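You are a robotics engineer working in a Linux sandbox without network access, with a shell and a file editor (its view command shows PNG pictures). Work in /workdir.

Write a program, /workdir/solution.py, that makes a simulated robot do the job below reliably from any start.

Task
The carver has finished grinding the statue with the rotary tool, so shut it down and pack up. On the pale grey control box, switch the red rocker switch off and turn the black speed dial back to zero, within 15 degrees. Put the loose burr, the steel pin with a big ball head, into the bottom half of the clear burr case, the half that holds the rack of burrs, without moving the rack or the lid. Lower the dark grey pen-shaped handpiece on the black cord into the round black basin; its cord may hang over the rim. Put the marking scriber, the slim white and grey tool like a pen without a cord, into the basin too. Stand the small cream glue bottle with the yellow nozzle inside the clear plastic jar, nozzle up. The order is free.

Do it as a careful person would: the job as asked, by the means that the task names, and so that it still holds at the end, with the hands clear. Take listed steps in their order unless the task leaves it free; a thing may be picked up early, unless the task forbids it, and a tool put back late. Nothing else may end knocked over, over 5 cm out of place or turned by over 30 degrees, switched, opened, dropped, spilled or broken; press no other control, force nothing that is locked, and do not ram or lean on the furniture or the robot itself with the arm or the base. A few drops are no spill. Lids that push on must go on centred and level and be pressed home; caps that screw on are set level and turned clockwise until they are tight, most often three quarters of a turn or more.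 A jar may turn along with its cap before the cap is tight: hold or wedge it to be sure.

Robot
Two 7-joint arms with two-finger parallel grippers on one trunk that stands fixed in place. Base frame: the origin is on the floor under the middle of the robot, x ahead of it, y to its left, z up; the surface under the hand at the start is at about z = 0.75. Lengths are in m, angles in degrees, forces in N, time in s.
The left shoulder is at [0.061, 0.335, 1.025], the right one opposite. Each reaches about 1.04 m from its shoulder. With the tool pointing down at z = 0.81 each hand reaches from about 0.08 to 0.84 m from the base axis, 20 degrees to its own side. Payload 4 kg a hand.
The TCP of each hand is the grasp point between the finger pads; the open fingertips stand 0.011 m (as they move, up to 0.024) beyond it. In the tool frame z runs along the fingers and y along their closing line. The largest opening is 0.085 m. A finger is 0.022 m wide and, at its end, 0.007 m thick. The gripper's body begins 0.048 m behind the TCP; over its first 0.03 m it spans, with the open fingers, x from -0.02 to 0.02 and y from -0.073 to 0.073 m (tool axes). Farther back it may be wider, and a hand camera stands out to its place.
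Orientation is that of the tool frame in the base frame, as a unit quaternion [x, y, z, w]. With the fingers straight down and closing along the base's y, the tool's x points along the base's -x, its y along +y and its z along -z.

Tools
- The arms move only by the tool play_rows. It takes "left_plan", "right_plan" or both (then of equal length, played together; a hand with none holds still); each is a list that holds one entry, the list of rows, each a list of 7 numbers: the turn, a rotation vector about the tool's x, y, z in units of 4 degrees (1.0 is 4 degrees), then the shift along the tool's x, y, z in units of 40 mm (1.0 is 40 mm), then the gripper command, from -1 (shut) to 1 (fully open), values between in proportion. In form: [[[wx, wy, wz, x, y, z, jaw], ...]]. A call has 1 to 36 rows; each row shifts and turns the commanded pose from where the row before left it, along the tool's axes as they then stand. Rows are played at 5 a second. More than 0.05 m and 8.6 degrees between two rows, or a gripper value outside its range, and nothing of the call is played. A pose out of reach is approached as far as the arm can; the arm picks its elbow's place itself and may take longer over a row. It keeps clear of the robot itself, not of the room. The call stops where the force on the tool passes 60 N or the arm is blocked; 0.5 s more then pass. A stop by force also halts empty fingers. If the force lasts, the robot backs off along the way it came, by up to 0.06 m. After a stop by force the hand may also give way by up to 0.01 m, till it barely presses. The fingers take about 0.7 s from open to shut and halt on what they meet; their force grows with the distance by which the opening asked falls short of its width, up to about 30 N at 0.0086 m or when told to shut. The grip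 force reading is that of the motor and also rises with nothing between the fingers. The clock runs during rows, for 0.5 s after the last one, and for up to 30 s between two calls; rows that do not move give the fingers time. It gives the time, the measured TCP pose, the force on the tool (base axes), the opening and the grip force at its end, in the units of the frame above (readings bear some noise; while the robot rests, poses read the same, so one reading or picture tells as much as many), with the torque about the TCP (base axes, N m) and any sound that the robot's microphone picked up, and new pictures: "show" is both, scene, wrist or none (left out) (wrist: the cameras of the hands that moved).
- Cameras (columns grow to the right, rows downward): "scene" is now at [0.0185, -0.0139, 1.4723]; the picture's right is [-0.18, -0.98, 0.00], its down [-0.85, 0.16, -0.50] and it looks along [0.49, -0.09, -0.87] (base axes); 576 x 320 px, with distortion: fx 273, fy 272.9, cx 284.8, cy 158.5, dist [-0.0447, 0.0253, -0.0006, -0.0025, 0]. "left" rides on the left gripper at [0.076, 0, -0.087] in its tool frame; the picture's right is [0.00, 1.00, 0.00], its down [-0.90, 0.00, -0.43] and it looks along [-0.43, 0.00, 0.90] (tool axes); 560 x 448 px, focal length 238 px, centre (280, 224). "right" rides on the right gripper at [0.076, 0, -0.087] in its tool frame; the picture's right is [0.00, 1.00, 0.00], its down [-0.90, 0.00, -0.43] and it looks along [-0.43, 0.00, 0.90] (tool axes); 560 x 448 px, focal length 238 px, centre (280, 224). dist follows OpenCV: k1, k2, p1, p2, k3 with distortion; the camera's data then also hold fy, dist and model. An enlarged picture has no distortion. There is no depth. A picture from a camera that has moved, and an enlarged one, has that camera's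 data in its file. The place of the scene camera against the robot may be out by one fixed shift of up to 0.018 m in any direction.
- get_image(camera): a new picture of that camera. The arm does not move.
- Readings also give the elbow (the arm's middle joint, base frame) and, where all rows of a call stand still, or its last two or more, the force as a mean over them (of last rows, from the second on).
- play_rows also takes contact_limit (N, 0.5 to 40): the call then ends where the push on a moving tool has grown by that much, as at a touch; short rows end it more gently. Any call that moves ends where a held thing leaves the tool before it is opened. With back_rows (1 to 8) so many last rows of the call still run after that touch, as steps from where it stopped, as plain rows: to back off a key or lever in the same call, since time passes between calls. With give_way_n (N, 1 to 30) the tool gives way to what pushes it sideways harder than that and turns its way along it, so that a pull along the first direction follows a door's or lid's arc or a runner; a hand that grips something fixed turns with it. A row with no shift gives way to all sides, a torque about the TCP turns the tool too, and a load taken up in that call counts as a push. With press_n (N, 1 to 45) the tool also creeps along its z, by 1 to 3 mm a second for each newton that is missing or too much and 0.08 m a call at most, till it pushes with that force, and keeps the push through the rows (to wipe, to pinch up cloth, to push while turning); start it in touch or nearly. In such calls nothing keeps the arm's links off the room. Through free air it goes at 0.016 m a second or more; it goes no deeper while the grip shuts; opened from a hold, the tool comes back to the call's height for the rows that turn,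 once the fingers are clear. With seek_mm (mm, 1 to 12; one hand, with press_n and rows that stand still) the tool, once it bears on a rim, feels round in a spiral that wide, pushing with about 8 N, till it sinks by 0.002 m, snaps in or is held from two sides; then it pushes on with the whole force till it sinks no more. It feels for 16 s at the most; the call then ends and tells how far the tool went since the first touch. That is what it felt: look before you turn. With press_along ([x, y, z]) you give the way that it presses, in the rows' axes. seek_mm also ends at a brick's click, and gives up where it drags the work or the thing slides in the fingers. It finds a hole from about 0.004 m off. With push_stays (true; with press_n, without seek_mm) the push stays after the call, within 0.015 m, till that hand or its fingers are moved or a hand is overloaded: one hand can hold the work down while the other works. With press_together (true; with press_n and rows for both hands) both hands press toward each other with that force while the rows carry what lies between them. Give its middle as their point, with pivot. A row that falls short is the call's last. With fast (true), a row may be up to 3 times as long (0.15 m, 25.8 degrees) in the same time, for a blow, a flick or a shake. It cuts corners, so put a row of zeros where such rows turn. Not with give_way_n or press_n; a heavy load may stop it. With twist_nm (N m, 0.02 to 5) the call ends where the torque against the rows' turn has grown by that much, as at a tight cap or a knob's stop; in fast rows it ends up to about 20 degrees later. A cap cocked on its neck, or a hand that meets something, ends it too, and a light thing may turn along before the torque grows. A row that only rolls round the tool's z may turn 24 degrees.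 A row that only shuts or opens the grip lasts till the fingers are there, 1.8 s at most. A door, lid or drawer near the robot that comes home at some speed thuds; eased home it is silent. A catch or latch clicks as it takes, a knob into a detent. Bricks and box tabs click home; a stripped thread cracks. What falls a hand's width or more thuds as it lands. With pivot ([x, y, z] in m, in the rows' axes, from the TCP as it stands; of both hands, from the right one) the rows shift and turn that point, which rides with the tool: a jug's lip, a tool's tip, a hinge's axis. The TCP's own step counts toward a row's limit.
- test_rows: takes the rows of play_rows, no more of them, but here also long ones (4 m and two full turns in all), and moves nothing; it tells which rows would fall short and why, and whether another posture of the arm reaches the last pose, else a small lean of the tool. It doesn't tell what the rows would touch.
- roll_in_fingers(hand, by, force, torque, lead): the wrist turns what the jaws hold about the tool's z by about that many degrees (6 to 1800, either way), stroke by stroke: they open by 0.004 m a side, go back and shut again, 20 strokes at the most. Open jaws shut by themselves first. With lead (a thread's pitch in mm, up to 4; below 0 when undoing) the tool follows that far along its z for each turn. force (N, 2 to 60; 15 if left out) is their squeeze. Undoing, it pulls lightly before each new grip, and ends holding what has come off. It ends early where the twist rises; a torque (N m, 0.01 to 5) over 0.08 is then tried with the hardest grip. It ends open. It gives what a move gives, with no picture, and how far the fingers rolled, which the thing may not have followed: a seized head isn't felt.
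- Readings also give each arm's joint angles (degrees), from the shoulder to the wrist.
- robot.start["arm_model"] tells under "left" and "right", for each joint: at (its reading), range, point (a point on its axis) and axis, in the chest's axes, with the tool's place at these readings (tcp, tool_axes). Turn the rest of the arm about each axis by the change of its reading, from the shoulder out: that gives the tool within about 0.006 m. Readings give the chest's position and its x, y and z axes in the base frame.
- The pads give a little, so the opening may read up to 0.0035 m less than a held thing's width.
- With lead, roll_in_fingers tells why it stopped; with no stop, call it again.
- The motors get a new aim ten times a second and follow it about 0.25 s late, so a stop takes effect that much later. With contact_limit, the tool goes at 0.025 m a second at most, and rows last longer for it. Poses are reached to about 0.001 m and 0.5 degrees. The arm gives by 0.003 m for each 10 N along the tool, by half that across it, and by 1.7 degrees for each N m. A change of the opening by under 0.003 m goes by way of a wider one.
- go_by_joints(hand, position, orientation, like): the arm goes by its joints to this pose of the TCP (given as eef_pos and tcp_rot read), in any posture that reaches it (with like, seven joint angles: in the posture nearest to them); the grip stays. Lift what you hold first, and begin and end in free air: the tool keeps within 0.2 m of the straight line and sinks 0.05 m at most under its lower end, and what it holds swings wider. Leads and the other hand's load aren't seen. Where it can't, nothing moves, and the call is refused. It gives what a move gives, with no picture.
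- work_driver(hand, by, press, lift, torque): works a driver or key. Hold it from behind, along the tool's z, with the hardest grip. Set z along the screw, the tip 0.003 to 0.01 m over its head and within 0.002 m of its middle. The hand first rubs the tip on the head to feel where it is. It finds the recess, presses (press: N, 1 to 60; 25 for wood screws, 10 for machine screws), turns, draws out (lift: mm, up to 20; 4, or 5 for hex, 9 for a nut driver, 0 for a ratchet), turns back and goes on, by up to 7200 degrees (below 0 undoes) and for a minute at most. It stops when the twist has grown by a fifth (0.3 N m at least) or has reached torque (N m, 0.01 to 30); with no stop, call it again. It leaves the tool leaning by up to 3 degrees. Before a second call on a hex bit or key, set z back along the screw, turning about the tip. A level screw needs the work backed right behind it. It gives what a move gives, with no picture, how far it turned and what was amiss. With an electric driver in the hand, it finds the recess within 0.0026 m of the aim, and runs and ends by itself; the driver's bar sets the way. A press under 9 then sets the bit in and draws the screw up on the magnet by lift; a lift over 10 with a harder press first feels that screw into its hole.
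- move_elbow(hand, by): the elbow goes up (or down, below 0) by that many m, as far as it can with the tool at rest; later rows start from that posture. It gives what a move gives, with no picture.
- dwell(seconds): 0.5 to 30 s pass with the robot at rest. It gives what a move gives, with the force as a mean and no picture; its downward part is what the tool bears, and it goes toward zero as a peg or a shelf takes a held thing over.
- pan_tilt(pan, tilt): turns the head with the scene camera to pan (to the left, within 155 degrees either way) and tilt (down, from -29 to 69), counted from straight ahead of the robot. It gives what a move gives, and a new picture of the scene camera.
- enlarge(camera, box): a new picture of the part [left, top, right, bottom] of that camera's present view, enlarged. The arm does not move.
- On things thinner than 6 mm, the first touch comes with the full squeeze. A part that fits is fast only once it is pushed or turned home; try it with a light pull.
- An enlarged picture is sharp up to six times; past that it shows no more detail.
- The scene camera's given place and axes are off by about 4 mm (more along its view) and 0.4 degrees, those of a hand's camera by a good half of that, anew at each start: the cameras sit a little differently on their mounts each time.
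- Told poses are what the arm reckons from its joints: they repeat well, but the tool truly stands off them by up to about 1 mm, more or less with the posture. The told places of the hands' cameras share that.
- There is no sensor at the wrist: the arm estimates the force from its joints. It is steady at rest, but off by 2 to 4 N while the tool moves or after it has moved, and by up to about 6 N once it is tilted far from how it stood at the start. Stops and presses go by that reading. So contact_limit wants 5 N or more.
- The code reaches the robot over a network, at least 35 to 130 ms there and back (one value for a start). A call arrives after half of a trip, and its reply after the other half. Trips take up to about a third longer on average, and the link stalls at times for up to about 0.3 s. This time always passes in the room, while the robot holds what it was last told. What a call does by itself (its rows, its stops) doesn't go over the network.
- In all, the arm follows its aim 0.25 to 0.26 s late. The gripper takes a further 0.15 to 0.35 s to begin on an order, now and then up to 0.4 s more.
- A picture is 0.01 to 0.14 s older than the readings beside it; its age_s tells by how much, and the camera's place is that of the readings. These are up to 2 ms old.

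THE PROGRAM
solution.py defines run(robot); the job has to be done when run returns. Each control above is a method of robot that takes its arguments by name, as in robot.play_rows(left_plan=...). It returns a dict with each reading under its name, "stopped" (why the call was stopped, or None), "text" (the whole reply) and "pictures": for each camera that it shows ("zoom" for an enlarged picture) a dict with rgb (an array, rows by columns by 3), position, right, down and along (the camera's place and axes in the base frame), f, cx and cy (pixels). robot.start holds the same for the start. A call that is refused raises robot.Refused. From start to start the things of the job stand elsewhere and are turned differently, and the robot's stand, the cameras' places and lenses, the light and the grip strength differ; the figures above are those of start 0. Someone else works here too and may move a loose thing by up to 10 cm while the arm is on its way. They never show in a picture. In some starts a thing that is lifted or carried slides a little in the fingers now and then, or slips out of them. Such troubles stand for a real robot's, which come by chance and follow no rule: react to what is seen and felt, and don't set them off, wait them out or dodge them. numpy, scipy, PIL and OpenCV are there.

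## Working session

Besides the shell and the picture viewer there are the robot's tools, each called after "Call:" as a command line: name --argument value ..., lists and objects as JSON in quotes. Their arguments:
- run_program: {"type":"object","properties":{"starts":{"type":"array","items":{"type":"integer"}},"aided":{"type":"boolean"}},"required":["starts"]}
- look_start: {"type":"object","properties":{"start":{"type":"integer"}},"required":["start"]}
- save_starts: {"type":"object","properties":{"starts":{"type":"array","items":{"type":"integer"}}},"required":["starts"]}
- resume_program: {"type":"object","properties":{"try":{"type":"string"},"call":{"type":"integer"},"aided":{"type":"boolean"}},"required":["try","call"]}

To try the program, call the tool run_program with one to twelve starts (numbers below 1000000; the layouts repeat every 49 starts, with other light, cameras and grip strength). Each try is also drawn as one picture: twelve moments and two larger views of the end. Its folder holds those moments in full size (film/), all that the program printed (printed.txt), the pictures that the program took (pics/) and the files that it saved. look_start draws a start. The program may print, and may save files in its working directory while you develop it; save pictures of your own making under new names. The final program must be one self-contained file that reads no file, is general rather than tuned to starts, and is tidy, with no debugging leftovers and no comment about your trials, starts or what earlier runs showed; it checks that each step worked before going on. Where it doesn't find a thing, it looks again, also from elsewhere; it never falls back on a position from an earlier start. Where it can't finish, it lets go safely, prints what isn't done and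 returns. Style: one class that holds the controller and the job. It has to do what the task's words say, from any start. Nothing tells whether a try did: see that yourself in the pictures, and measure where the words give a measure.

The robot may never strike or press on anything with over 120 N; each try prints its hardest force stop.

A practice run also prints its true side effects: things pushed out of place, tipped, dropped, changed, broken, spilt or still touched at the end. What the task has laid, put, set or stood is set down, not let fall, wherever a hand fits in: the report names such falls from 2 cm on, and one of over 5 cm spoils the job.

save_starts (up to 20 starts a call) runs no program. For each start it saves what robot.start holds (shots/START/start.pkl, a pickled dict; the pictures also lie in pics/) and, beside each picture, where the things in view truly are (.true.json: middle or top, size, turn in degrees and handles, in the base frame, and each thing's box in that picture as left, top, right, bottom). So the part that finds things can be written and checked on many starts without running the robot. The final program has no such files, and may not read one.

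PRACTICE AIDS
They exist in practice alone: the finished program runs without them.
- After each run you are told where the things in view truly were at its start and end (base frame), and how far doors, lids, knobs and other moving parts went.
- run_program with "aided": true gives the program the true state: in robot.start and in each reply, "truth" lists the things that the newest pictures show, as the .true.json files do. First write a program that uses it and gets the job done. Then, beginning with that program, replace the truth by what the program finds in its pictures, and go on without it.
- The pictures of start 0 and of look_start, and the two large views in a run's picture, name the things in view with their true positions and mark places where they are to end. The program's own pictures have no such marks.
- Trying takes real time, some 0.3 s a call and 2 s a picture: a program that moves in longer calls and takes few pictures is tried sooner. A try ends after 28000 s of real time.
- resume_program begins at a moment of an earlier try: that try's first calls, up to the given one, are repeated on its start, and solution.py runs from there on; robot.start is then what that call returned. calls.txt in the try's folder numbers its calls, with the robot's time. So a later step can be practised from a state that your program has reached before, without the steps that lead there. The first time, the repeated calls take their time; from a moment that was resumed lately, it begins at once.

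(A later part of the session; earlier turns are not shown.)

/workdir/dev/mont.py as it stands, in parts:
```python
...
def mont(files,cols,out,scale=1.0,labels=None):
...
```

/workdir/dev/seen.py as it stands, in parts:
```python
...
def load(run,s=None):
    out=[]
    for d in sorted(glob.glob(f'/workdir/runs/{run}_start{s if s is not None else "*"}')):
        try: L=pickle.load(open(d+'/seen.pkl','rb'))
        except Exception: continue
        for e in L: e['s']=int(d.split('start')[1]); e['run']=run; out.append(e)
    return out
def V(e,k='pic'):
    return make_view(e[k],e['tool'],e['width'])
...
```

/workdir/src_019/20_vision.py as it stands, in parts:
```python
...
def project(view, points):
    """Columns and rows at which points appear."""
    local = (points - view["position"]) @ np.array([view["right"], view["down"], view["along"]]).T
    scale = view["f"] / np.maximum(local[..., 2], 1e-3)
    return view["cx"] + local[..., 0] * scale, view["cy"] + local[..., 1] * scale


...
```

```bash
cd /workdir && grep -n "SPOT\|^!" runs/025_start1103/log.txt | cut -c1-170; cat dev/seen.py; sed -n 1,31p src/30_shapes.py; cat src/20_vision.py
```

```text
5:  SPOT basin #4 [0.87 0.71 0.80 0.48 z0.84] at [0.3378, 0.0401, 0.75] h0 cal [1.6, 1.2, 1.5]
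10:  SPOT case #8 [0.79 0.60 0.57 0.59 0.54 z0.85] at [0.268, -0.2568, 0.75] h26 cal [0.0, 0.0, 0.0]
11:  SPOT burr #8 [0.76 0.72 0.66 0.61 0.60] NONE cal [0.0, 0.0, 0.0]
17:  SPOT case #11 [0.92 0.67 0.57 0.57 0.57 0.93 z0.90] at [0.2701, -0.2548, 0.75] h26 cal [-0.4, -2.8, -1.5]
23:  SPOT burr #13 [0.78 0.73 0.62 0.66 0.61] NONE cal [-0.4, -2.8, -1.5]
26:  SPOT burr #15 [0.56 0.52 0.50 0.45 0.48] NONE cal [-0.8, -2.8, -1.5]
29:  SPOT burr #17 [0.71 0.70 0.73 0.66 0.55] NONE cal [-0.8, -2.8, -1.5]
32:  SPOT burr #19 [0.75 0.72 0.62 0.67 0.54] NONE cal [-0.8, -2.8, -1.5]
35:  SPOT burr #21 [0.67 0.63 0.59 0.68 0.63] NONE cal [-2.0, -2.4, -1.5]
39:  SPOT burr #24 [0.59 0.58 0.52 0.59 0.52] NONE cal [1.6, 1.2, 1.5]
43:  SPOT burr #27 [0.83 0.78 0.67 0.60 0.59 z0.77] NONE cal [1.2, -2.4, 0.0]
46:  SPOT burr #29 [0.58 0.56 0.59 0.58 0.63] NONE cal [1.2, -2.4, 0.0]
50:  SPOT burr #32 [0.81 0.55 0.59 0.51 0.55 z0.68] NONE cal [0.4, -2.0, 1.5]
53:  SPOT burr #34 [0.63 0.65 0.55 0.47 0.49] NONE cal [0.4, -2.0, 1.5]
54:!stow RuntimeError the burr can't be found
61:  SPOT case #37 [0.94 0.67 0.73 0.58 0.52 0.94 z0.85] at [0.2695, -0.2546, 0.75] h26 cal [-0.4, -2.8, -1.5]
67:  SPOT burr #39 [0.77 0.75 0.61 0.61 0.63] NONE cal [-0.4, -2.8, -1.5]
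70:  SPOT burr #41 [0.60 0.40 0.49 0.51 0.48] NONE cal [-2.0, -2.4, -1.5]
73:  SPOT burr #43 [0.77 0.69 0.71 0.67 0.65] NONE cal [-2.0, -2.4, -1.5]
76:  SPOT burr #45 [0.77 0.66 0.69 0.73 0.66] NONE cal [-2.0, -2.4, -1.5]
79:  SPOT burr #47 [0.65 0.63 0.63 0.61 0.73] NONE cal [-2.0, -2.4, -1.5]
83:  SPOT burr #50 [0.61 0.59 0.55 0.54 0.52] NONE cal [0.4, -2.0, 1.5]
87:  SPOT burr #53 [0.83 0.79 0.62 0.55 0.57 z0.74] NONE cal [0.4, -2.4, 0.0]
90:  SPOT burr #55 [0.55 0.64 0.61 0.63 0.60] NONE cal [0.4, -2.4, 0.0]
95:  SPOT burr #59 [0.86 0.83 0.57 0.55 0.55 z0.74 z0.68] NONE cal [0.4, -2.0, 1.5]
98:  SPOT burr #61 [0.64 0.65 0.50 0.56 0.44] NONE cal [0.4, -2.0, 1.5]
99:!stow RuntimeError the burr can't be found
106:  SPOT case #64 [0.93 0.67 0.63 0.70 0.56 0.93 z0.87] at [0.2681, -0.2546, 0.75] h26 cal [-2.0, -2.4, -1.5]
import sys,time; sys.path.insert(0,'/workdir/dev')
import util; from util import mont,glob,pickle
exec(''.join(open(f).read() for f in sorted(glob.glob('/workdir/src/[0-4]*.py'))))
NAME={'control box':'speed dial','burr':'round burr','case':'burr case_top','handpiece':'rotary handpiece','scriber':'marking scriber','bottle':'glue bottle','fallen bottle':'glue bottle','jar':'plastic jar','basin':'black rubber basin_top'}
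def load(run,s=None):
    out=[]
    for d in sorted(glob.glob(f'/workdir/runs/{run}_start{s if s is not None else "*"}')):
        try: L=pickle.load(open(d+'/seen.pkl','rb'))
        except Exception: continue
        for e in L: e['s']=int(d.split('start')[1]); e['run']=run; out.append(e)
    return out
def V(e,k='pic'):
    return make_view(e[k],e['tool'],e['width'])
def tpos(e,n=None):
    t=e['truth'].get(NAME[n or e['name']])
    return None if t is None else np.array(t.get('centre',t.get('top')))
def draw(view,shp,pose,scale=1):
    im=cv2.resize(view['rgb'][...,::-1],None,fx=scale,fy=scale,interpolation=cv2.INTER_CUBIC).copy()
    for k,c in enumerate(shp['clues']):
        rows=c['rows']; pts=pose[0]+rows[:,:3]@pose[1].T
        if rows.shape[1]>3:
            o=normalised(np.cross(pts-view['position'],rows[:,3:6]@pose[1].T)); e=rows[:,7:]@pose[1].T
            pts=pts+e*np.sign((o*e).sum(-1,keepdims=True))+rows[:,6:7]*o
        for u,v in zip(*project(view,pts)):
            if abs(u)<3000 and abs(v)<3000: cv2.circle(im,(int(u*scale),int(v*scale)),1,[(0,255,0),(255,255,0),(255,0,255),(0,255,255),(255,0,0)][k%5],-1)
    return im
def clue_scores(view,shp,pose):
    g=max(0.0015,1.3*max(0.0006,1.2*pixel_size(view,pose[0])))
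    return np.round([agreement(view,c,(pose[0][None],pose[1][None]),g)[0] for c in shp['clues']],2)
# ---------------------------------------------------------------- the things
# Each thing's frame stands on the surface under its middle, with x along its length. With its clues
# go its size (a radius), the search steps in place and in turn, a seed (a measure that exceeds a
# level at a height over its middle) and the mark that a match has to pass.

BOX_TOP = [(-0.089, -0.067), (0.0545, -0.067), (0.0545, 0.067), (-0.089, 0.067)]
ROCKER = np.array([-0.0605, 0.034, 0.089])  # the rocker's pivot, from the dial's axis
PANEL = grid([-0.092], np.arange(-0.055, 0.055, 0.001), np.arange(0.02, 0.075, 0.001)).T
DIAL_GRIP, DIAL_TOP, DIAL_ZERO = 0.104, 0.116, 135.0
CASE_WALLS = [(0.058, -0.0365), (0.058, 0.0365), (-0.058, 0.0365), (-0.058, -0.0365)]
LID_WALLS = [(-0.058, -0.039), (-0.058, -0.1127), (0.058, -0.1127), (0.058, -0.039)]
CASE_FLOOR = np.array([0.058, 0.037])  # half the length and half the width of the case's bottom half
LID = np.array([0.0, -0.076, 0.0])  # the open lid's middle
BURR_SHANK = both_sides(line((-0.023, 0, 0.0016), (0.016, 0, 0.0032), 8, 0.0015))
HANDPIECE_OUTLINE = np.vstack([tube(-0.066, -0.024, 0.0135, 0.0133, 6), tube(-0.006, 0.014, 0.0135, 0.0133, 3),
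                               tube(0.026, 0.068, 0.0135, (0.0112, 0.007), 6)])
HANDPIECE_SIDES = [HANDPIECE_OUTLINE[side * HANDPIECE_OUTLINE[:, 3] > 0] for side in (1, -1)]
HANDPIECE_SHOULDER = ring(np.array([-0.066, 0, 0.0135]), 0.0135, 36, 0.0134)[np.r_[13:16, 21:24]]

SHAPES = {
    "control box": dict(size=0.09, step=0.004, turn=4, seed=("pale", -0.2, 0.11), mark=0.68, clues=[
        edge("dark", 0.4, ring(0.1035 * UP, 0.018, 20, 0.003, 0.005)),
        edge("red", 0.25, box(-0.0738, -0.0475, 0.0247, 0.0433, 0.088, 0.092, 4)),
        edge("pale", 0.15, sides(BOX_TOP, 0.084, 0.084, 8))]),
    "burr": dict(size=0.03, step=0.002, turn=6, seed=("pale", -0.3, 0.0025), mark=0.89, clues=[
        edge("light", 0.45, BURR_SHANK),
        edge("pale", 0.1, BURR_SHANK),
        edge("pale", 0.1, ring(np.array([0.0225, 0, 0.0035]), 0.0035, 12, 0.0034)[np.r_[0:5, 8:12]]),
        edge("light", 0.3, tube_end(-0.026, 0.0015, 0.0005)),
        lone("light", 0.3, [(x, 0, 0.0025) for x in (-0.018, -0.008, 0.002, 0.012)],
             [(x, y, 0.002) for x in (-0.032, 0.032) for y in np.linspace(-0.009, 0.009, 13)])]),
# ---------------------------------------------------------------- pictures

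def project(view, points):
    """Columns and rows at which points appear."""
    local = (points - view["position"]) @ np.array([view["right"], view["down"], view["along"]]).T
    scale = view["f"] / np.maximum(local[..., 2], 1e-3)
    return view["cx"] + local[..., 0] * scale, view["cy"] + local[..., 1] * scale


def pixel_size(view, point):
    return float((point - view["position"]) @ view["along"]) / view["f"]


def make_view(picture, tool=None, opening=0.0):
    """A picture with its colour measures, NaN where the gripper hides the bench, and a score for such places."""
    view = dict(picture, unseen=0.3)
    r, g, b = cv2.GaussianBlur(picture["rgb"].astype(np.float32), (0, 0), 0.7).transpose(2, 0, 1)
    measures = {"pale": (g - r) / (r + g + 8), "yellow": (g - b) / (g + b + 8),
                "light": np.log(g + b + 16), "dark": -np.log(r + 8)}
    measures["red"] = -measures["pale"]
    hidden = np.zeros(r.shape, np.uint8)
    if tool is not None:
        sections = gripper_sections(opening)[:4]
        for side, part in itertools.product((-1, 1), (slice(0, 3), slice(2, 4))):
            corners = [(x, side * y, z) for z, half, low, high in sections[part] for x in (low, high)
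                       for y in (half + 0.001, opening / 2 - 0.001 if z > -0.05 else -0.01)]
            outline = np.stack(project(view, tool[0] + np.array(corners) @ tool[1].T), -1)
            cv2.fillConvexPoly(hidden, cv2.convexHull(outline.astype(np.int32)), 1)
    for name, image in measures.items():
        view[name] = np.pad(np.where(hidden, np.nan, image), 1, constant_values=np.nan)
    return view


def sample(view, measure, points):
    image = view[measure]
    column, row = project(view, points)
    return image[np.clip(row + 1, 0, image.shape[0] - 1).astype(int),
                 np.clip(column + 1, 0, image.shape[1] - 1).astype(int)]


# ---------------------------------------------------------------- outlines
# A shape is a list of clues in the thing's own frame. An edge clue says that a measure is greater
# by `contrast` inside a silhouette than outside it; an area clue, that it exceeds a level; a lone
# clue, that it is greater at some points than anywhere on a fence; a busy clue, that it keeps
# changing along a row of points.

def edge(measure, contrast, *runs):
    """Each run lists rows of: point, tangent, radius round the point, half extent about it."""
    return {"measure": measure, "contrast": contrast, "rows": np.vstack(runs)}


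def area(measure, low, high, points):
    return {"measure": measure, "levels": (low, high), "rows": np.array(points, float)}


def lone(measure, contrast, points, fence):
    return {"measure": measure, "contrast": contrast, "rows": np.array(points + fence, float), "inside": len(points)}


def busy(measure, low, high, points):
    return {"measure": measure, "changes": (low, high), "rows": np.array(points, float)}


def line(start, end, count, radius=0.0, extent=(0, 0, 0)):
    """A straight edge that has the thing on its left, seen from above."""
    start, end = np.array(start, float), np.array(end, float)
    radii = np.interp(np.linspace(0, 1, count), [0, 1], np.broadcast_to(radius, 2))
    return np.array([[*point, *normalised(end - start), r, *extent]
                     for point, r in zip(np.linspace(start, end, count), radii)])


def both_sides(run):
    return np.vstack([run, run * [1, 1, 1, -1, -1, -1, 1, 1, 1, 1]])


def tube(start, end, height, radius, count):
    """A round bar along x; the radius may be a pair, for its two ends."""
    return both_sides(line((start, 0, height), (end, 0, height), count, radius))


def ring(centre, radius, count, round_off=0.0, half_height=0.0):
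    return np.array([[*(centre + (radius - round_off) * unit(a)), *unit(a + 90), round_off, 0, 0, half_height]
                     for a in np.linspace(0, 360, count, endpoint=False)])


def sides(corners, low, high, count):
    """The upright walls along a counter-clockwise path of corners."""
    path = np.array([(x, y, (low + high) / 2) for x, y in corners])
    return np.vstack([line(a + 0.12 * (b - a), b - 0.12 * (b - a), count, 0, (0, 0, (high - low) / 2))
                      for a, b in zip(path, path[1:])])


def box(x0, x1, y0, y1, low, high, count):
    return sides([(x0, y0), (x1, y0), (x1, y1), (x0, y1), (x0, y0)], low, high, count)


def tube_end(x, height, half_width):
    """The flat end of a bar that lies along x, about the origin."""
    side = np.sign(x) * half_width
    return line((x, -side, height), (x, side, height), 3, 0, (0, 0, half_width))


def disc(centre, radius, count=8):
    return ring(np.array(centre, float), radius, count)[:, :3]


def agreement(view, clue, pose, gap):
    """How well a clue fits the picture at each pose, from 0 to 1."""
    position, R = pose[0][:, None].astype(np.float32), np.swapaxes(pose[1], 1, 2).astype(np.float32)
    rows = clue["rows"].astype(np.float32)
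    points = position + rows[:, :3] @ R
    if "levels" in clue:
        low, high = clue["levels"]
        value = np.clip((sample(view, clue["measure"], points) - low) / (high - low), 0, 1)
    elif "changes" in clue:
        low, high = clue["changes"]
        value = np.clip((np.abs(np.diff(sample(view, clue["measure"], points))) - low) / (high - low), 0, 1)
    elif "inside" in clue:
        inside, fence = np.split(sample(view, clue["measure"], points), [clue["inside"]], 1)
        value = np.tanh(np.maximum(inside - fence.max(1, keepdims=True), 0) / clue["contrast"])
    else:
        outward = normalised(np.cross(points - view["position"].astype(np.float32), rows[:, 3:6] @ R))
        extent, radius = rows[:, 7:] @ R, rows[:, 6:7]
        points = points + extent * np.sign((outward * extent).sum(-1, keepdims=True))
        inset = np.where((radius > 0) & (radius < 0.002), radius, gap)
        step = (sample(view, clue["measure"], points + (radius - inset) * outward)
                - sample(view, clue["measure"], points + (radius + gap) * outward))
        value = np.tanh(np.maximum(step, 0) / clue["contrast"])
    return np.nan_to_num(value, nan=view["unseen"]).mean(1)


def fit_scores(view, clues, pose, gap, least=0.0):
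    """The geometric mean of all clues; a pose scores 0 as soon as one clue falls below `least`."""
    scores = np.zeros(len(pose[0]))
    for first in range(0, len(scores), 20000):
        alive = np.arange(first, min(first + 20000, len(scores)))
        product = np.ones(len(alive))
        for clue in clues:
            value = agreement(view, clue, (pose[0][alive], pose[1][alive]), gap)
            alive, product = alive[value >= least], (product * (value + 1e-3))[value >= least]
        scores[alive] = product ** (1 / len(clues))
    return scores


def candidates(view, shape, centre, radius, count):
    """The few best rough poses of a shape within a radius of a place, at the height of that place."""
    step = shape["step"]
    offsets = np.arange(-radius, radius + step / 2, step)
    places = centre + np.stack([*np.meshgrid(offsets, offsets), np.zeros((len(offsets),) * 2)], -1).reshape(-1, 3)
    measure, level, height = shape["seed"]
    places = places[(apart(places, centre) <= radius) & (sample(view, measure, places + height * UP) > level)]
    gap = max(0.8 * step, 1.3 * pixel_size(view, centre))
    found = []
    for heading in np.arange(0, 360, shape["turn"]):
        R = turn("z", heading)
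        scores = fit_scores(view, shape["clues"], (places, np.broadcast_to(R, (len(places), 3, 3))), gap, 0.2)
        found += [(scores[i], places[i], R) for i in np.argsort(-scores)[:30] if scores[i] > 0.35]
    best = []
    for _, place, R in sorted(found, key=lambda entry: -entry[0]):
        if len(best) < count and all(apart(place, other[0]) > 0.012 for other in best):
            best.append((place, R))
    return best


def refine(view, shape, pose, slack=0.004):
    """The best pose near a rough one, and its score."""
    position, R = pose
    finest = max(0.0006, 1.2 * pixel_size(view, position))
    spread = np.arange(-3, 4) / 3
    while True:
        dx, dy, swing = grid(spread, spread, spread if shape["turn"] < 360 else [0])
        positions = position + slack * np.stack([dx, dy, 0 * dx], -1)
        turned = turn("z", swing * np.degrees(slack / shape["size"])) @ R
        best = np.argmax(fit_scores(view, shape["clues"], (positions, turned), max(0.5 * slack, finest)))
        position, R = positions[best], turned[best]
        slack /= 2
        if slack < 0.0004:
            score = fit_scores(view, shape["clues"], (position[None], R[None]), max(0.0015, 1.3 * finest))[0]
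            return (position, R), score


def best_fit(view, shape, pose):
    """Refines a pose, end for end as well; gives the better result and its score."""
    flips = [0, 180] if shape["turn"] < 360 else [0]
    return max((refine(view, shape, (pose[0], turn("z", flip) @ pose[1])) for flip in flips), key=lambda fit: fit[1])


def is_near(shape, pose, other, reach):
    """Whether two poses of a shape agree within `reach` at its middle and twice that at its ends."""
    swing = np.radians(turn_between(pose[1], other[1])) * shape["size"] * (shape["turn"] < 360)
    return apart(pose[0], other[0]) < reach and swing < 2 * reach


CAMERA_SHIFTS = grid(np.arange(-15, 16) * 0.0004, np.arange(-15, 16) * 0.0004, np.arange(-6, 7) * 0.0015).T


def fingertip_fit(view, tool, opening):
    """How well the empty fingertips match a picture for each of the camera's possible shifts."""
    tip, half, corner = fingertips(opening), opening / 2 + 0.0004, 0.0035
    x, z = 0.011 - corner, tip - corner
    ends = (line((x, half + 0.005, z), (x, half + 0.001, z), 4, corner),
            line((x, -half - 0.001, z), (x, -half - 0.005, z), 4, corner))
    pads = line((0.007, half, tip), (-0.007, half, tip), 4), line((-0.007, -half, tip), (0.007, -half, tip), 4)
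    clues = [edge(measure, contrast, *part) for part in (ends, pads)
             for measure, contrast in (("dark", 0.8), ("pale", 0.2))]
    around = [(0.02, side * (half + y), tip) for side in (-1, 1) for y in (-0.006, 0, 0.006)]
    backdrop = agreement(view, area("red", 0.1, 0.25, around), (tool[0][None], tool[1][None]), 0)[0]
    shifts = CAMERA_SHIFTS @ np.array([view["right"], view["down"], view["along"]])
    poses = tool[0] - shifts, np.broadcast_to(tool[1], (len(shifts), 3, 3))
    return (backdrop * fit_scores(view, clues, poses, 0.0006)) ** 4


def litter(view, pose, low, high, width):
    """The area that light things narrower than `width` cover within bounds on a container's floor."""
    step = width / 20
    x, y = np.meshgrid(*[np.arange(a - width, b + width, step) for a, b in zip(low, high)])
    floor = pose[0] + np.stack([x, y, FLOOR + width / 3 + 0 * x], -1) @ pose[1].T
    light = np.nan_to_num(sample(view, "light", floor)).astype(np.float32)
    ridges = cv2.morphologyEx(light, cv2.MORPH_TOPHAT, cv2.getStructuringElement(cv2.MORPH_ELLIPSE, (21, 21)))
    return (ridges[20:-20, 20:-20] > 0.35).sum() * step ** 2


def pointer_heading(view, box_pose):
    """Where the dial's white line points, in the control box's frame."""
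    headings, dx, dy = grid(np.arange(0, 360, 2), *[np.linspace(-0.0015, 0.0015, 3)] * 2)
    centres = np.stack([dx, dy, DIAL_TOP + 0 * dx], -1)[:, None]
    spokes = centres + np.linspace(0.004, 0.013, 8)[:, None] * unit(headings)[:, None]
    light = np.nan_to_num(sample(view, "light", box_pose[0] + spokes @ box_pose[1].T)).mean(1)
    weights = np.maximum(light - 0.5 * (light.max() + np.median(light)), 0)
    return heading_of(weights @ unit(headings))


def display_is_dark(view, panel):
    """Whether the points of the control box's front panel are in view, with no green figures shining."""
    green, light = sample(view, "pale", panel), sample(view, "light", panel)
    return np.isnan(light).mean() < 0.05 and np.mean((green > 0.2) & (light > np.nanmedian(light) + 0.7)) < 0.003
```

```bash
cd /workdir/dev && cat > t45.py <<'E'
from seen import *
L=[e for e in load('025',1103) if e['name']=='burr']
ims=[];lab=[]
for e in L[:8]:
    v=V(e); u,w=project(v,np.array([[0.386,-0.34,0.753]])); u,w=int(u[0]),int(w[0])
    if not(0<u<560 and 0<w<448): continue
    im=cv2.copyMakeBorder(v['rgb'][...,::-1],60,60,60,60,0)[w:w+120,u:u+120]
    ims+= [cv2.resize(v['rgb'][...,::-1],(480,384)),cv2.resize(im,(480,480),interpolation=cv2.INTER_CUBIC)[48:-48]]; lab+=[str(e['n'])]*2
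mont(ims[:12],4,'/workdir/view/a.png',labels=lab[:12])
E
python t45.py
```

```text
(no output)
```

View /workdir/view/a.png

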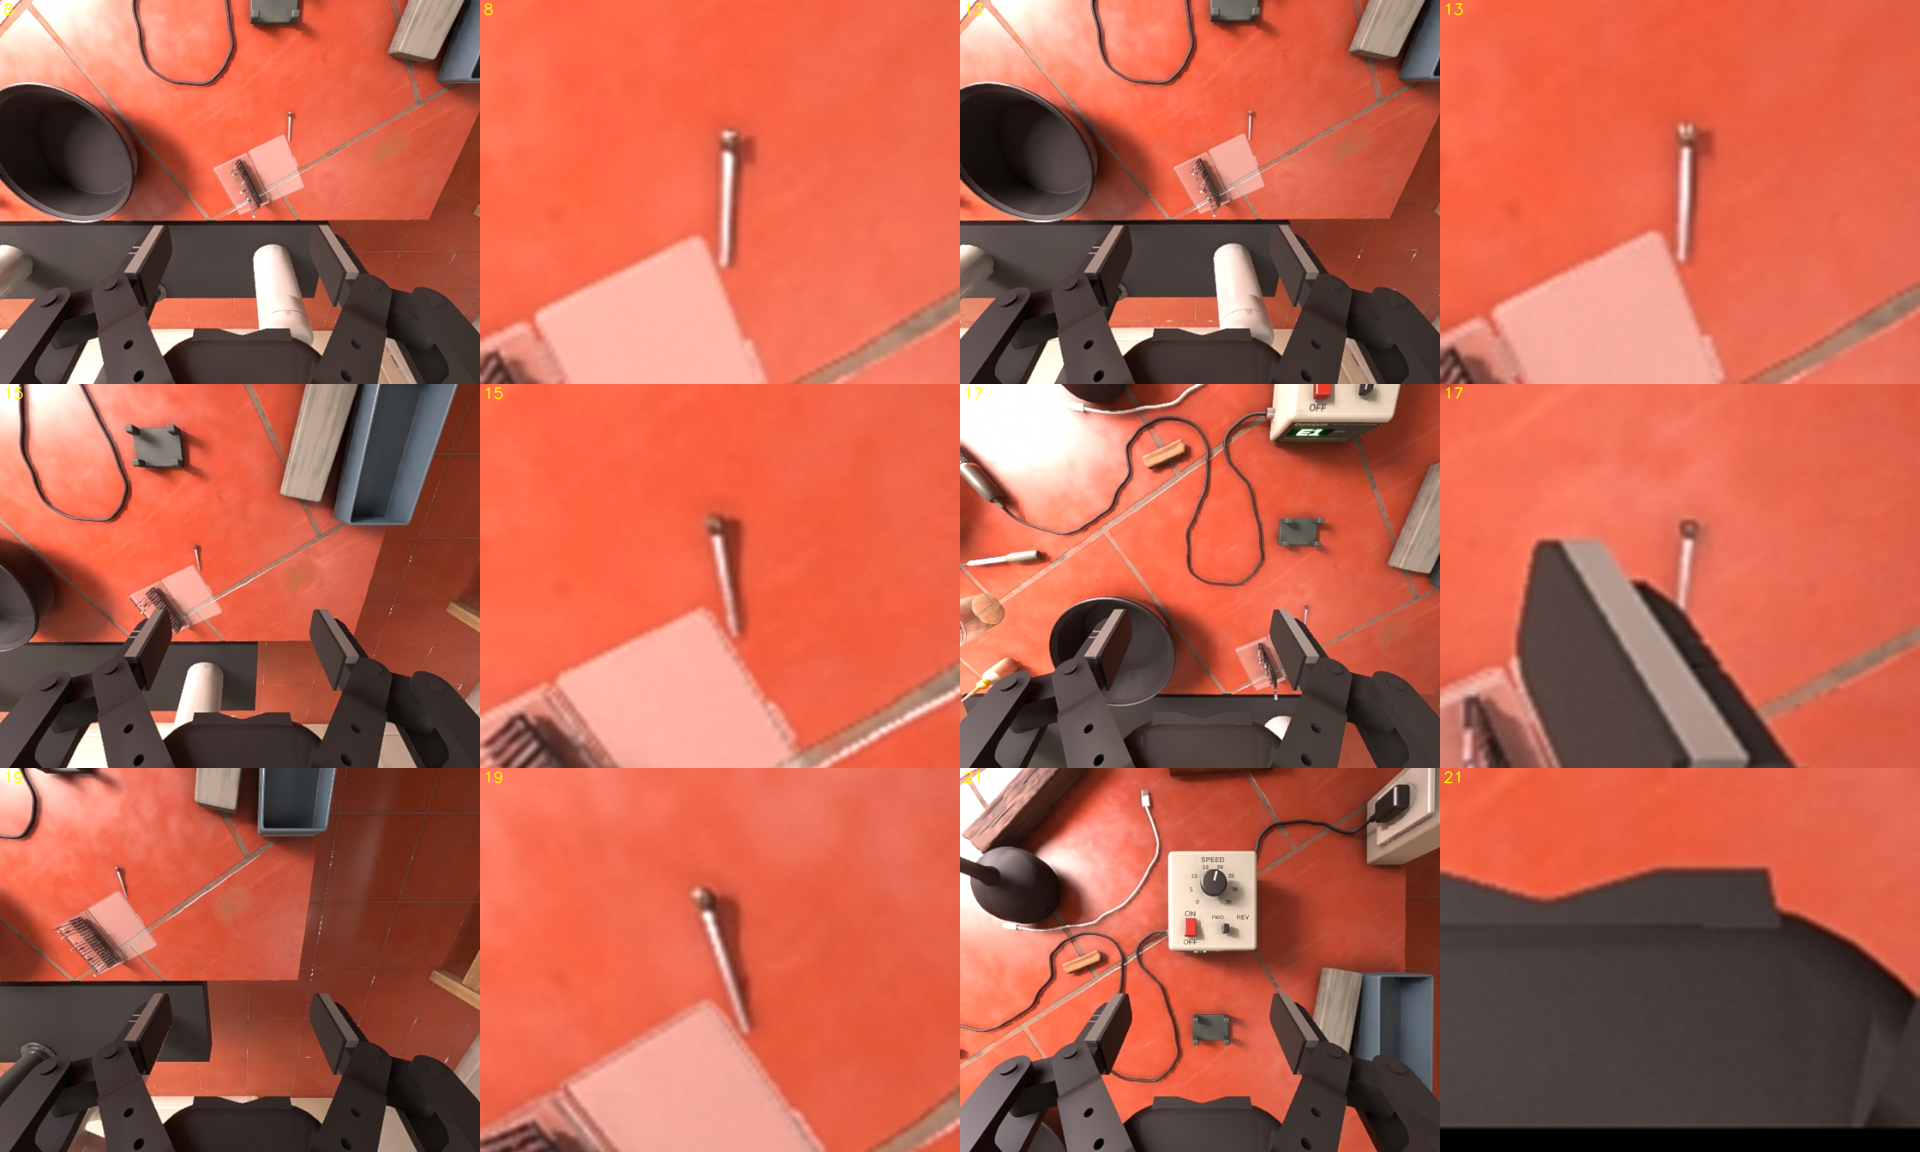

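```bash
cd /workdir; ls; ls dev src; wc -l src/*.py; cat dev/seen.py; cat dev/ev.py
```

```text
dev
pics
runs
shots
sol_019.py
solution.py
src
src_011
src_018
src_019
start0
view
dev:
base.py
build.sh
cal.pkl
d_all.py
d_bottle.py
debug.py
drops.py
dry.py
dry2.py
ev.py
evalv.py
filt.py
firsts.py
jumps.py
lowlook.py
mont.py
moved.py
moves.py
only_burr.py
seen.py
sub.py
summ.py
t1.py
t10.py
t2.py
t20.py
t21.py
t22.py
t23.py
t24.py
t3.py
t30.py
t31.py
t32.py
t33.py
t34.py
t35.py
t36.py
t37.py
t38.py
t39.py
t4.py
t40.py
t41.py
t42.py
t43.py
t44.py
t45.py
t5.py
t6.py
t7.py
t8.py
t9.py
util.py
v1.py
v2.py
v3.py
v4.py

src:
00_head.py
10_robot.py
20_vision.py
30_shapes.py
40_plans.py
50_job.py
   97 src/00_head.py
   94 src/10_robot.py
  238 src/20_vision.py
   67 src/30_shapes.py
  186 src/40_plans.py
  611 src/50_job.py
 1293 total
import sys,time; sys.path.insert(0,'/workdir/dev')
import util; from util import mont,glob,pickle
exec(''.join(open(f).read() for f in sorted(glob.glob('/workdir/src/[0-4]*.py'))))
NAME={'control box':'speed dial','burr':'round burr','case':'burr case_top','handpiece':'rotary handpiece','scriber':'marking scriber','bottle':'glue bottle','fallen bottle':'glue bottle','jar':'plastic jar','basin':'black rubber basin_top'}
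def load(run,s=None):
    out=[]
    for d in sorted(glob.glob(f'/workdir/runs/{run}_start{s if s is not None else "*"}')):
        try: L=pickle.load(open(d+'/seen.pkl','rb'))
        except Exception: continue
        for e in L: e['s']=int(d.split('start')[1]); e['run']=run; out.append(e)
    return out
def V(e,k='pic'):
    return make_view(e[k],e['tool'],e['width'])
def tpos(e,n=None):
    t=e['truth'].get(NAME[n or e['name']])
    return None if t is None else np.array(t.get('centre',t.get('top')))
def draw(view,shp,pose,scale=1):
    im=cv2.resize(view['rgb'][...,::-1],None,fx=scale,fy=scale,interpolation=cv2.INTER_CUBIC).copy()
    for k,c in enumerate(shp['clues']):
        rows=c['rows']; pts=pose[0]+rows[:,:3]@pose[1].T
        if rows.shape[1]>3:
            o=normalised(np.cross(pts-view['position'],rows[:,3:6]@pose[1].T)); e=rows[:,7:]@pose[1].T
            pts=pts+e*np.sign((o*e).sum(-1,keepdims=True))+rows[:,6:7]*o
        for u,v in zip(*project(view,pts)):
            if abs(u)<3000 and abs(v)<3000: cv2.circle(im,(int(u*scale),int(v*scale)),1,[(0,255,0),(255,255,0),(255,0,255),(0,255,255),(255,0,0)][k%5],-1)
    return im
def clue_scores(view,shp,pose):
    g=max(0.0015,1.3*max(0.0006,1.2*pixel_size(view,pose[0])))
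    return np.round([agreement(view,c,(pose[0][None],pose[1][None]),g)[0] for c in shp['clues']],2)
# usage: ev.py shape-name [runs...] : true / best false scores over all logged wide pictures
from seen import *
from multiprocessing import Pool
HEAD={'control box':0,'burr':0,'handpiece':36,'scriber':98}
def pictures(runs):
    out=[]
    if '009' in runs:
        D=pickle.load(open('/workdir/dev/cal.pkl','rb'))
        for s in D:
            for e in D[s]: out.append(dict(s=s,n=e['tag'],name=None,pic=e['pic'],tool=(e['P'],e['R']),width=e['width'],truth=e['truth'],held=None,zoom=None))
    for r in runs:
        if r=='009': continue
        last=None
        for e in load(r):
            key=(e['s'],tuple(e['pic']['position']))
            if key!=last: out.append(e)
            last=key
    return out
def job(i):
    e=P[i]; v=V(e); base=name.replace('stowed ',''); shp=SHAPES[name]
    c=tpos(e,base)
    if c is None: return None
    stowed=name.startswith('stowed') ; cont=tpos(e,CHORES[base]['target']) if base in CHORES else None
    inside=cont is not None and apart(c,cont)<0.06 and c[2]<0.82
    g=np.r_[c[:2],BENCH]; u,w=project(v,g[None]); d=np.linalg.norm(g-v['position'])
    vis=30<u[0]<530 and 30<w[0]<330 and d<0.5 and 0.74<c[2]<0.81 and (base!='handpiece' or abs(wrapped(yaw_and_lean(e['tool'][1])[0]-180))<35) and not np.isnan(sample(v,'pale',g[None])[0]) and (inside==stowed or base=='bottle')
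    if stowed:
        u,w=project(v,cont[None])
        if not(60<u[0]<500 and 60<w[0]<300 and np.linalg.norm(cont-v['position'])<0.36) or e['held']: return None
        cen,rad=np.r_[cont[:2],BENCH+FLOOR],0.06
    else: cen,rad=np.r_[v['position'][:2],BENCH],0.32
    res=[best_fit(v,shp,p) for p in candidates(v,shp,cen,rad,5)]
    tr=[(sc,p) for p,sc in res if apart(p[0],c)<0.012]; fa=[(sc,p) for p,sc in res if apart(p[0],c)>=(0.03 if c[2]<0.82 else 0)]
    key=lambda x:x[0]
    return i,vis,max(tr,key=key) if tr else (0,(g,turn('z',HEAD.get(base,0)))),max(fa,key=key) if fa else (0,None),c
def crop(v,shp,p,size=250):
    im=draw(v,shp,p,3); u,w=project(v,p[0][None]); h=1.4*shp['size']/pixel_size(v,p[0])*3
    k=size/2/h; return cv2.warpAffine(im,np.array([[k,0,size/2-u[0]*3*k],[0,k,size/2-w[0]*3*k]]),(size,size),flags=cv2.INTER_AREA)
if __name__=='__main__':
    name=sys.argv[1]; runs=sys.argv[2:] or ['009','010']; P=pictures(runs)
    step=int(__import__('os').environ.get('STEP',1))
    with Pool(2) as pool: R=[r for r in pool.map(job,range(0,len(P),step),4) if r]
    T=sorted([r for r in R if r[1]],key=lambda r:r[2][0]); F=sorted([r for r in R if r[3][1] is not None],key=lambda r:-r[3][0])
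    print(name,len(R),'pictures; true',len(T),np.round([r[2][0] for r in T[:12]],2),'median',round(np.median([r[2][0] for r in T]),2) if T else None,'| false',np.round([r[3][0] for r in F[:8]],2))
    ims=[];lab=[]
    for r in T[:12]:
        e=P[r[0]]; v=V(e); ims.append(crop(v,SHAPES[name],r[2][1])); lab.append(f"T{e['s']}#{e['n']} {r[2][0]:.2f}")
        if len(ims)<7: print(' ',lab[-1],clue_scores(v,SHAPES[name],r[2][1]),np.round((r[2][1][0]-r[4])[:2]*1000,1))
    for k,r in enumerate(F[:6]):
        e=P[r[0]]; v=V(e); ims.append(crop(v,SHAPES[name],r[3][1])); lab.append(f"F{e['s']}#{e['n']} {r[3][0]:.2f}")
        if k<4: print(' ',lab[-1],clue_scores(v,SHAPES[name],r[3][1]))
    mont(ims,6,f'/workdir/view/{name.replace(" ","_")}.png',1,lab)
```

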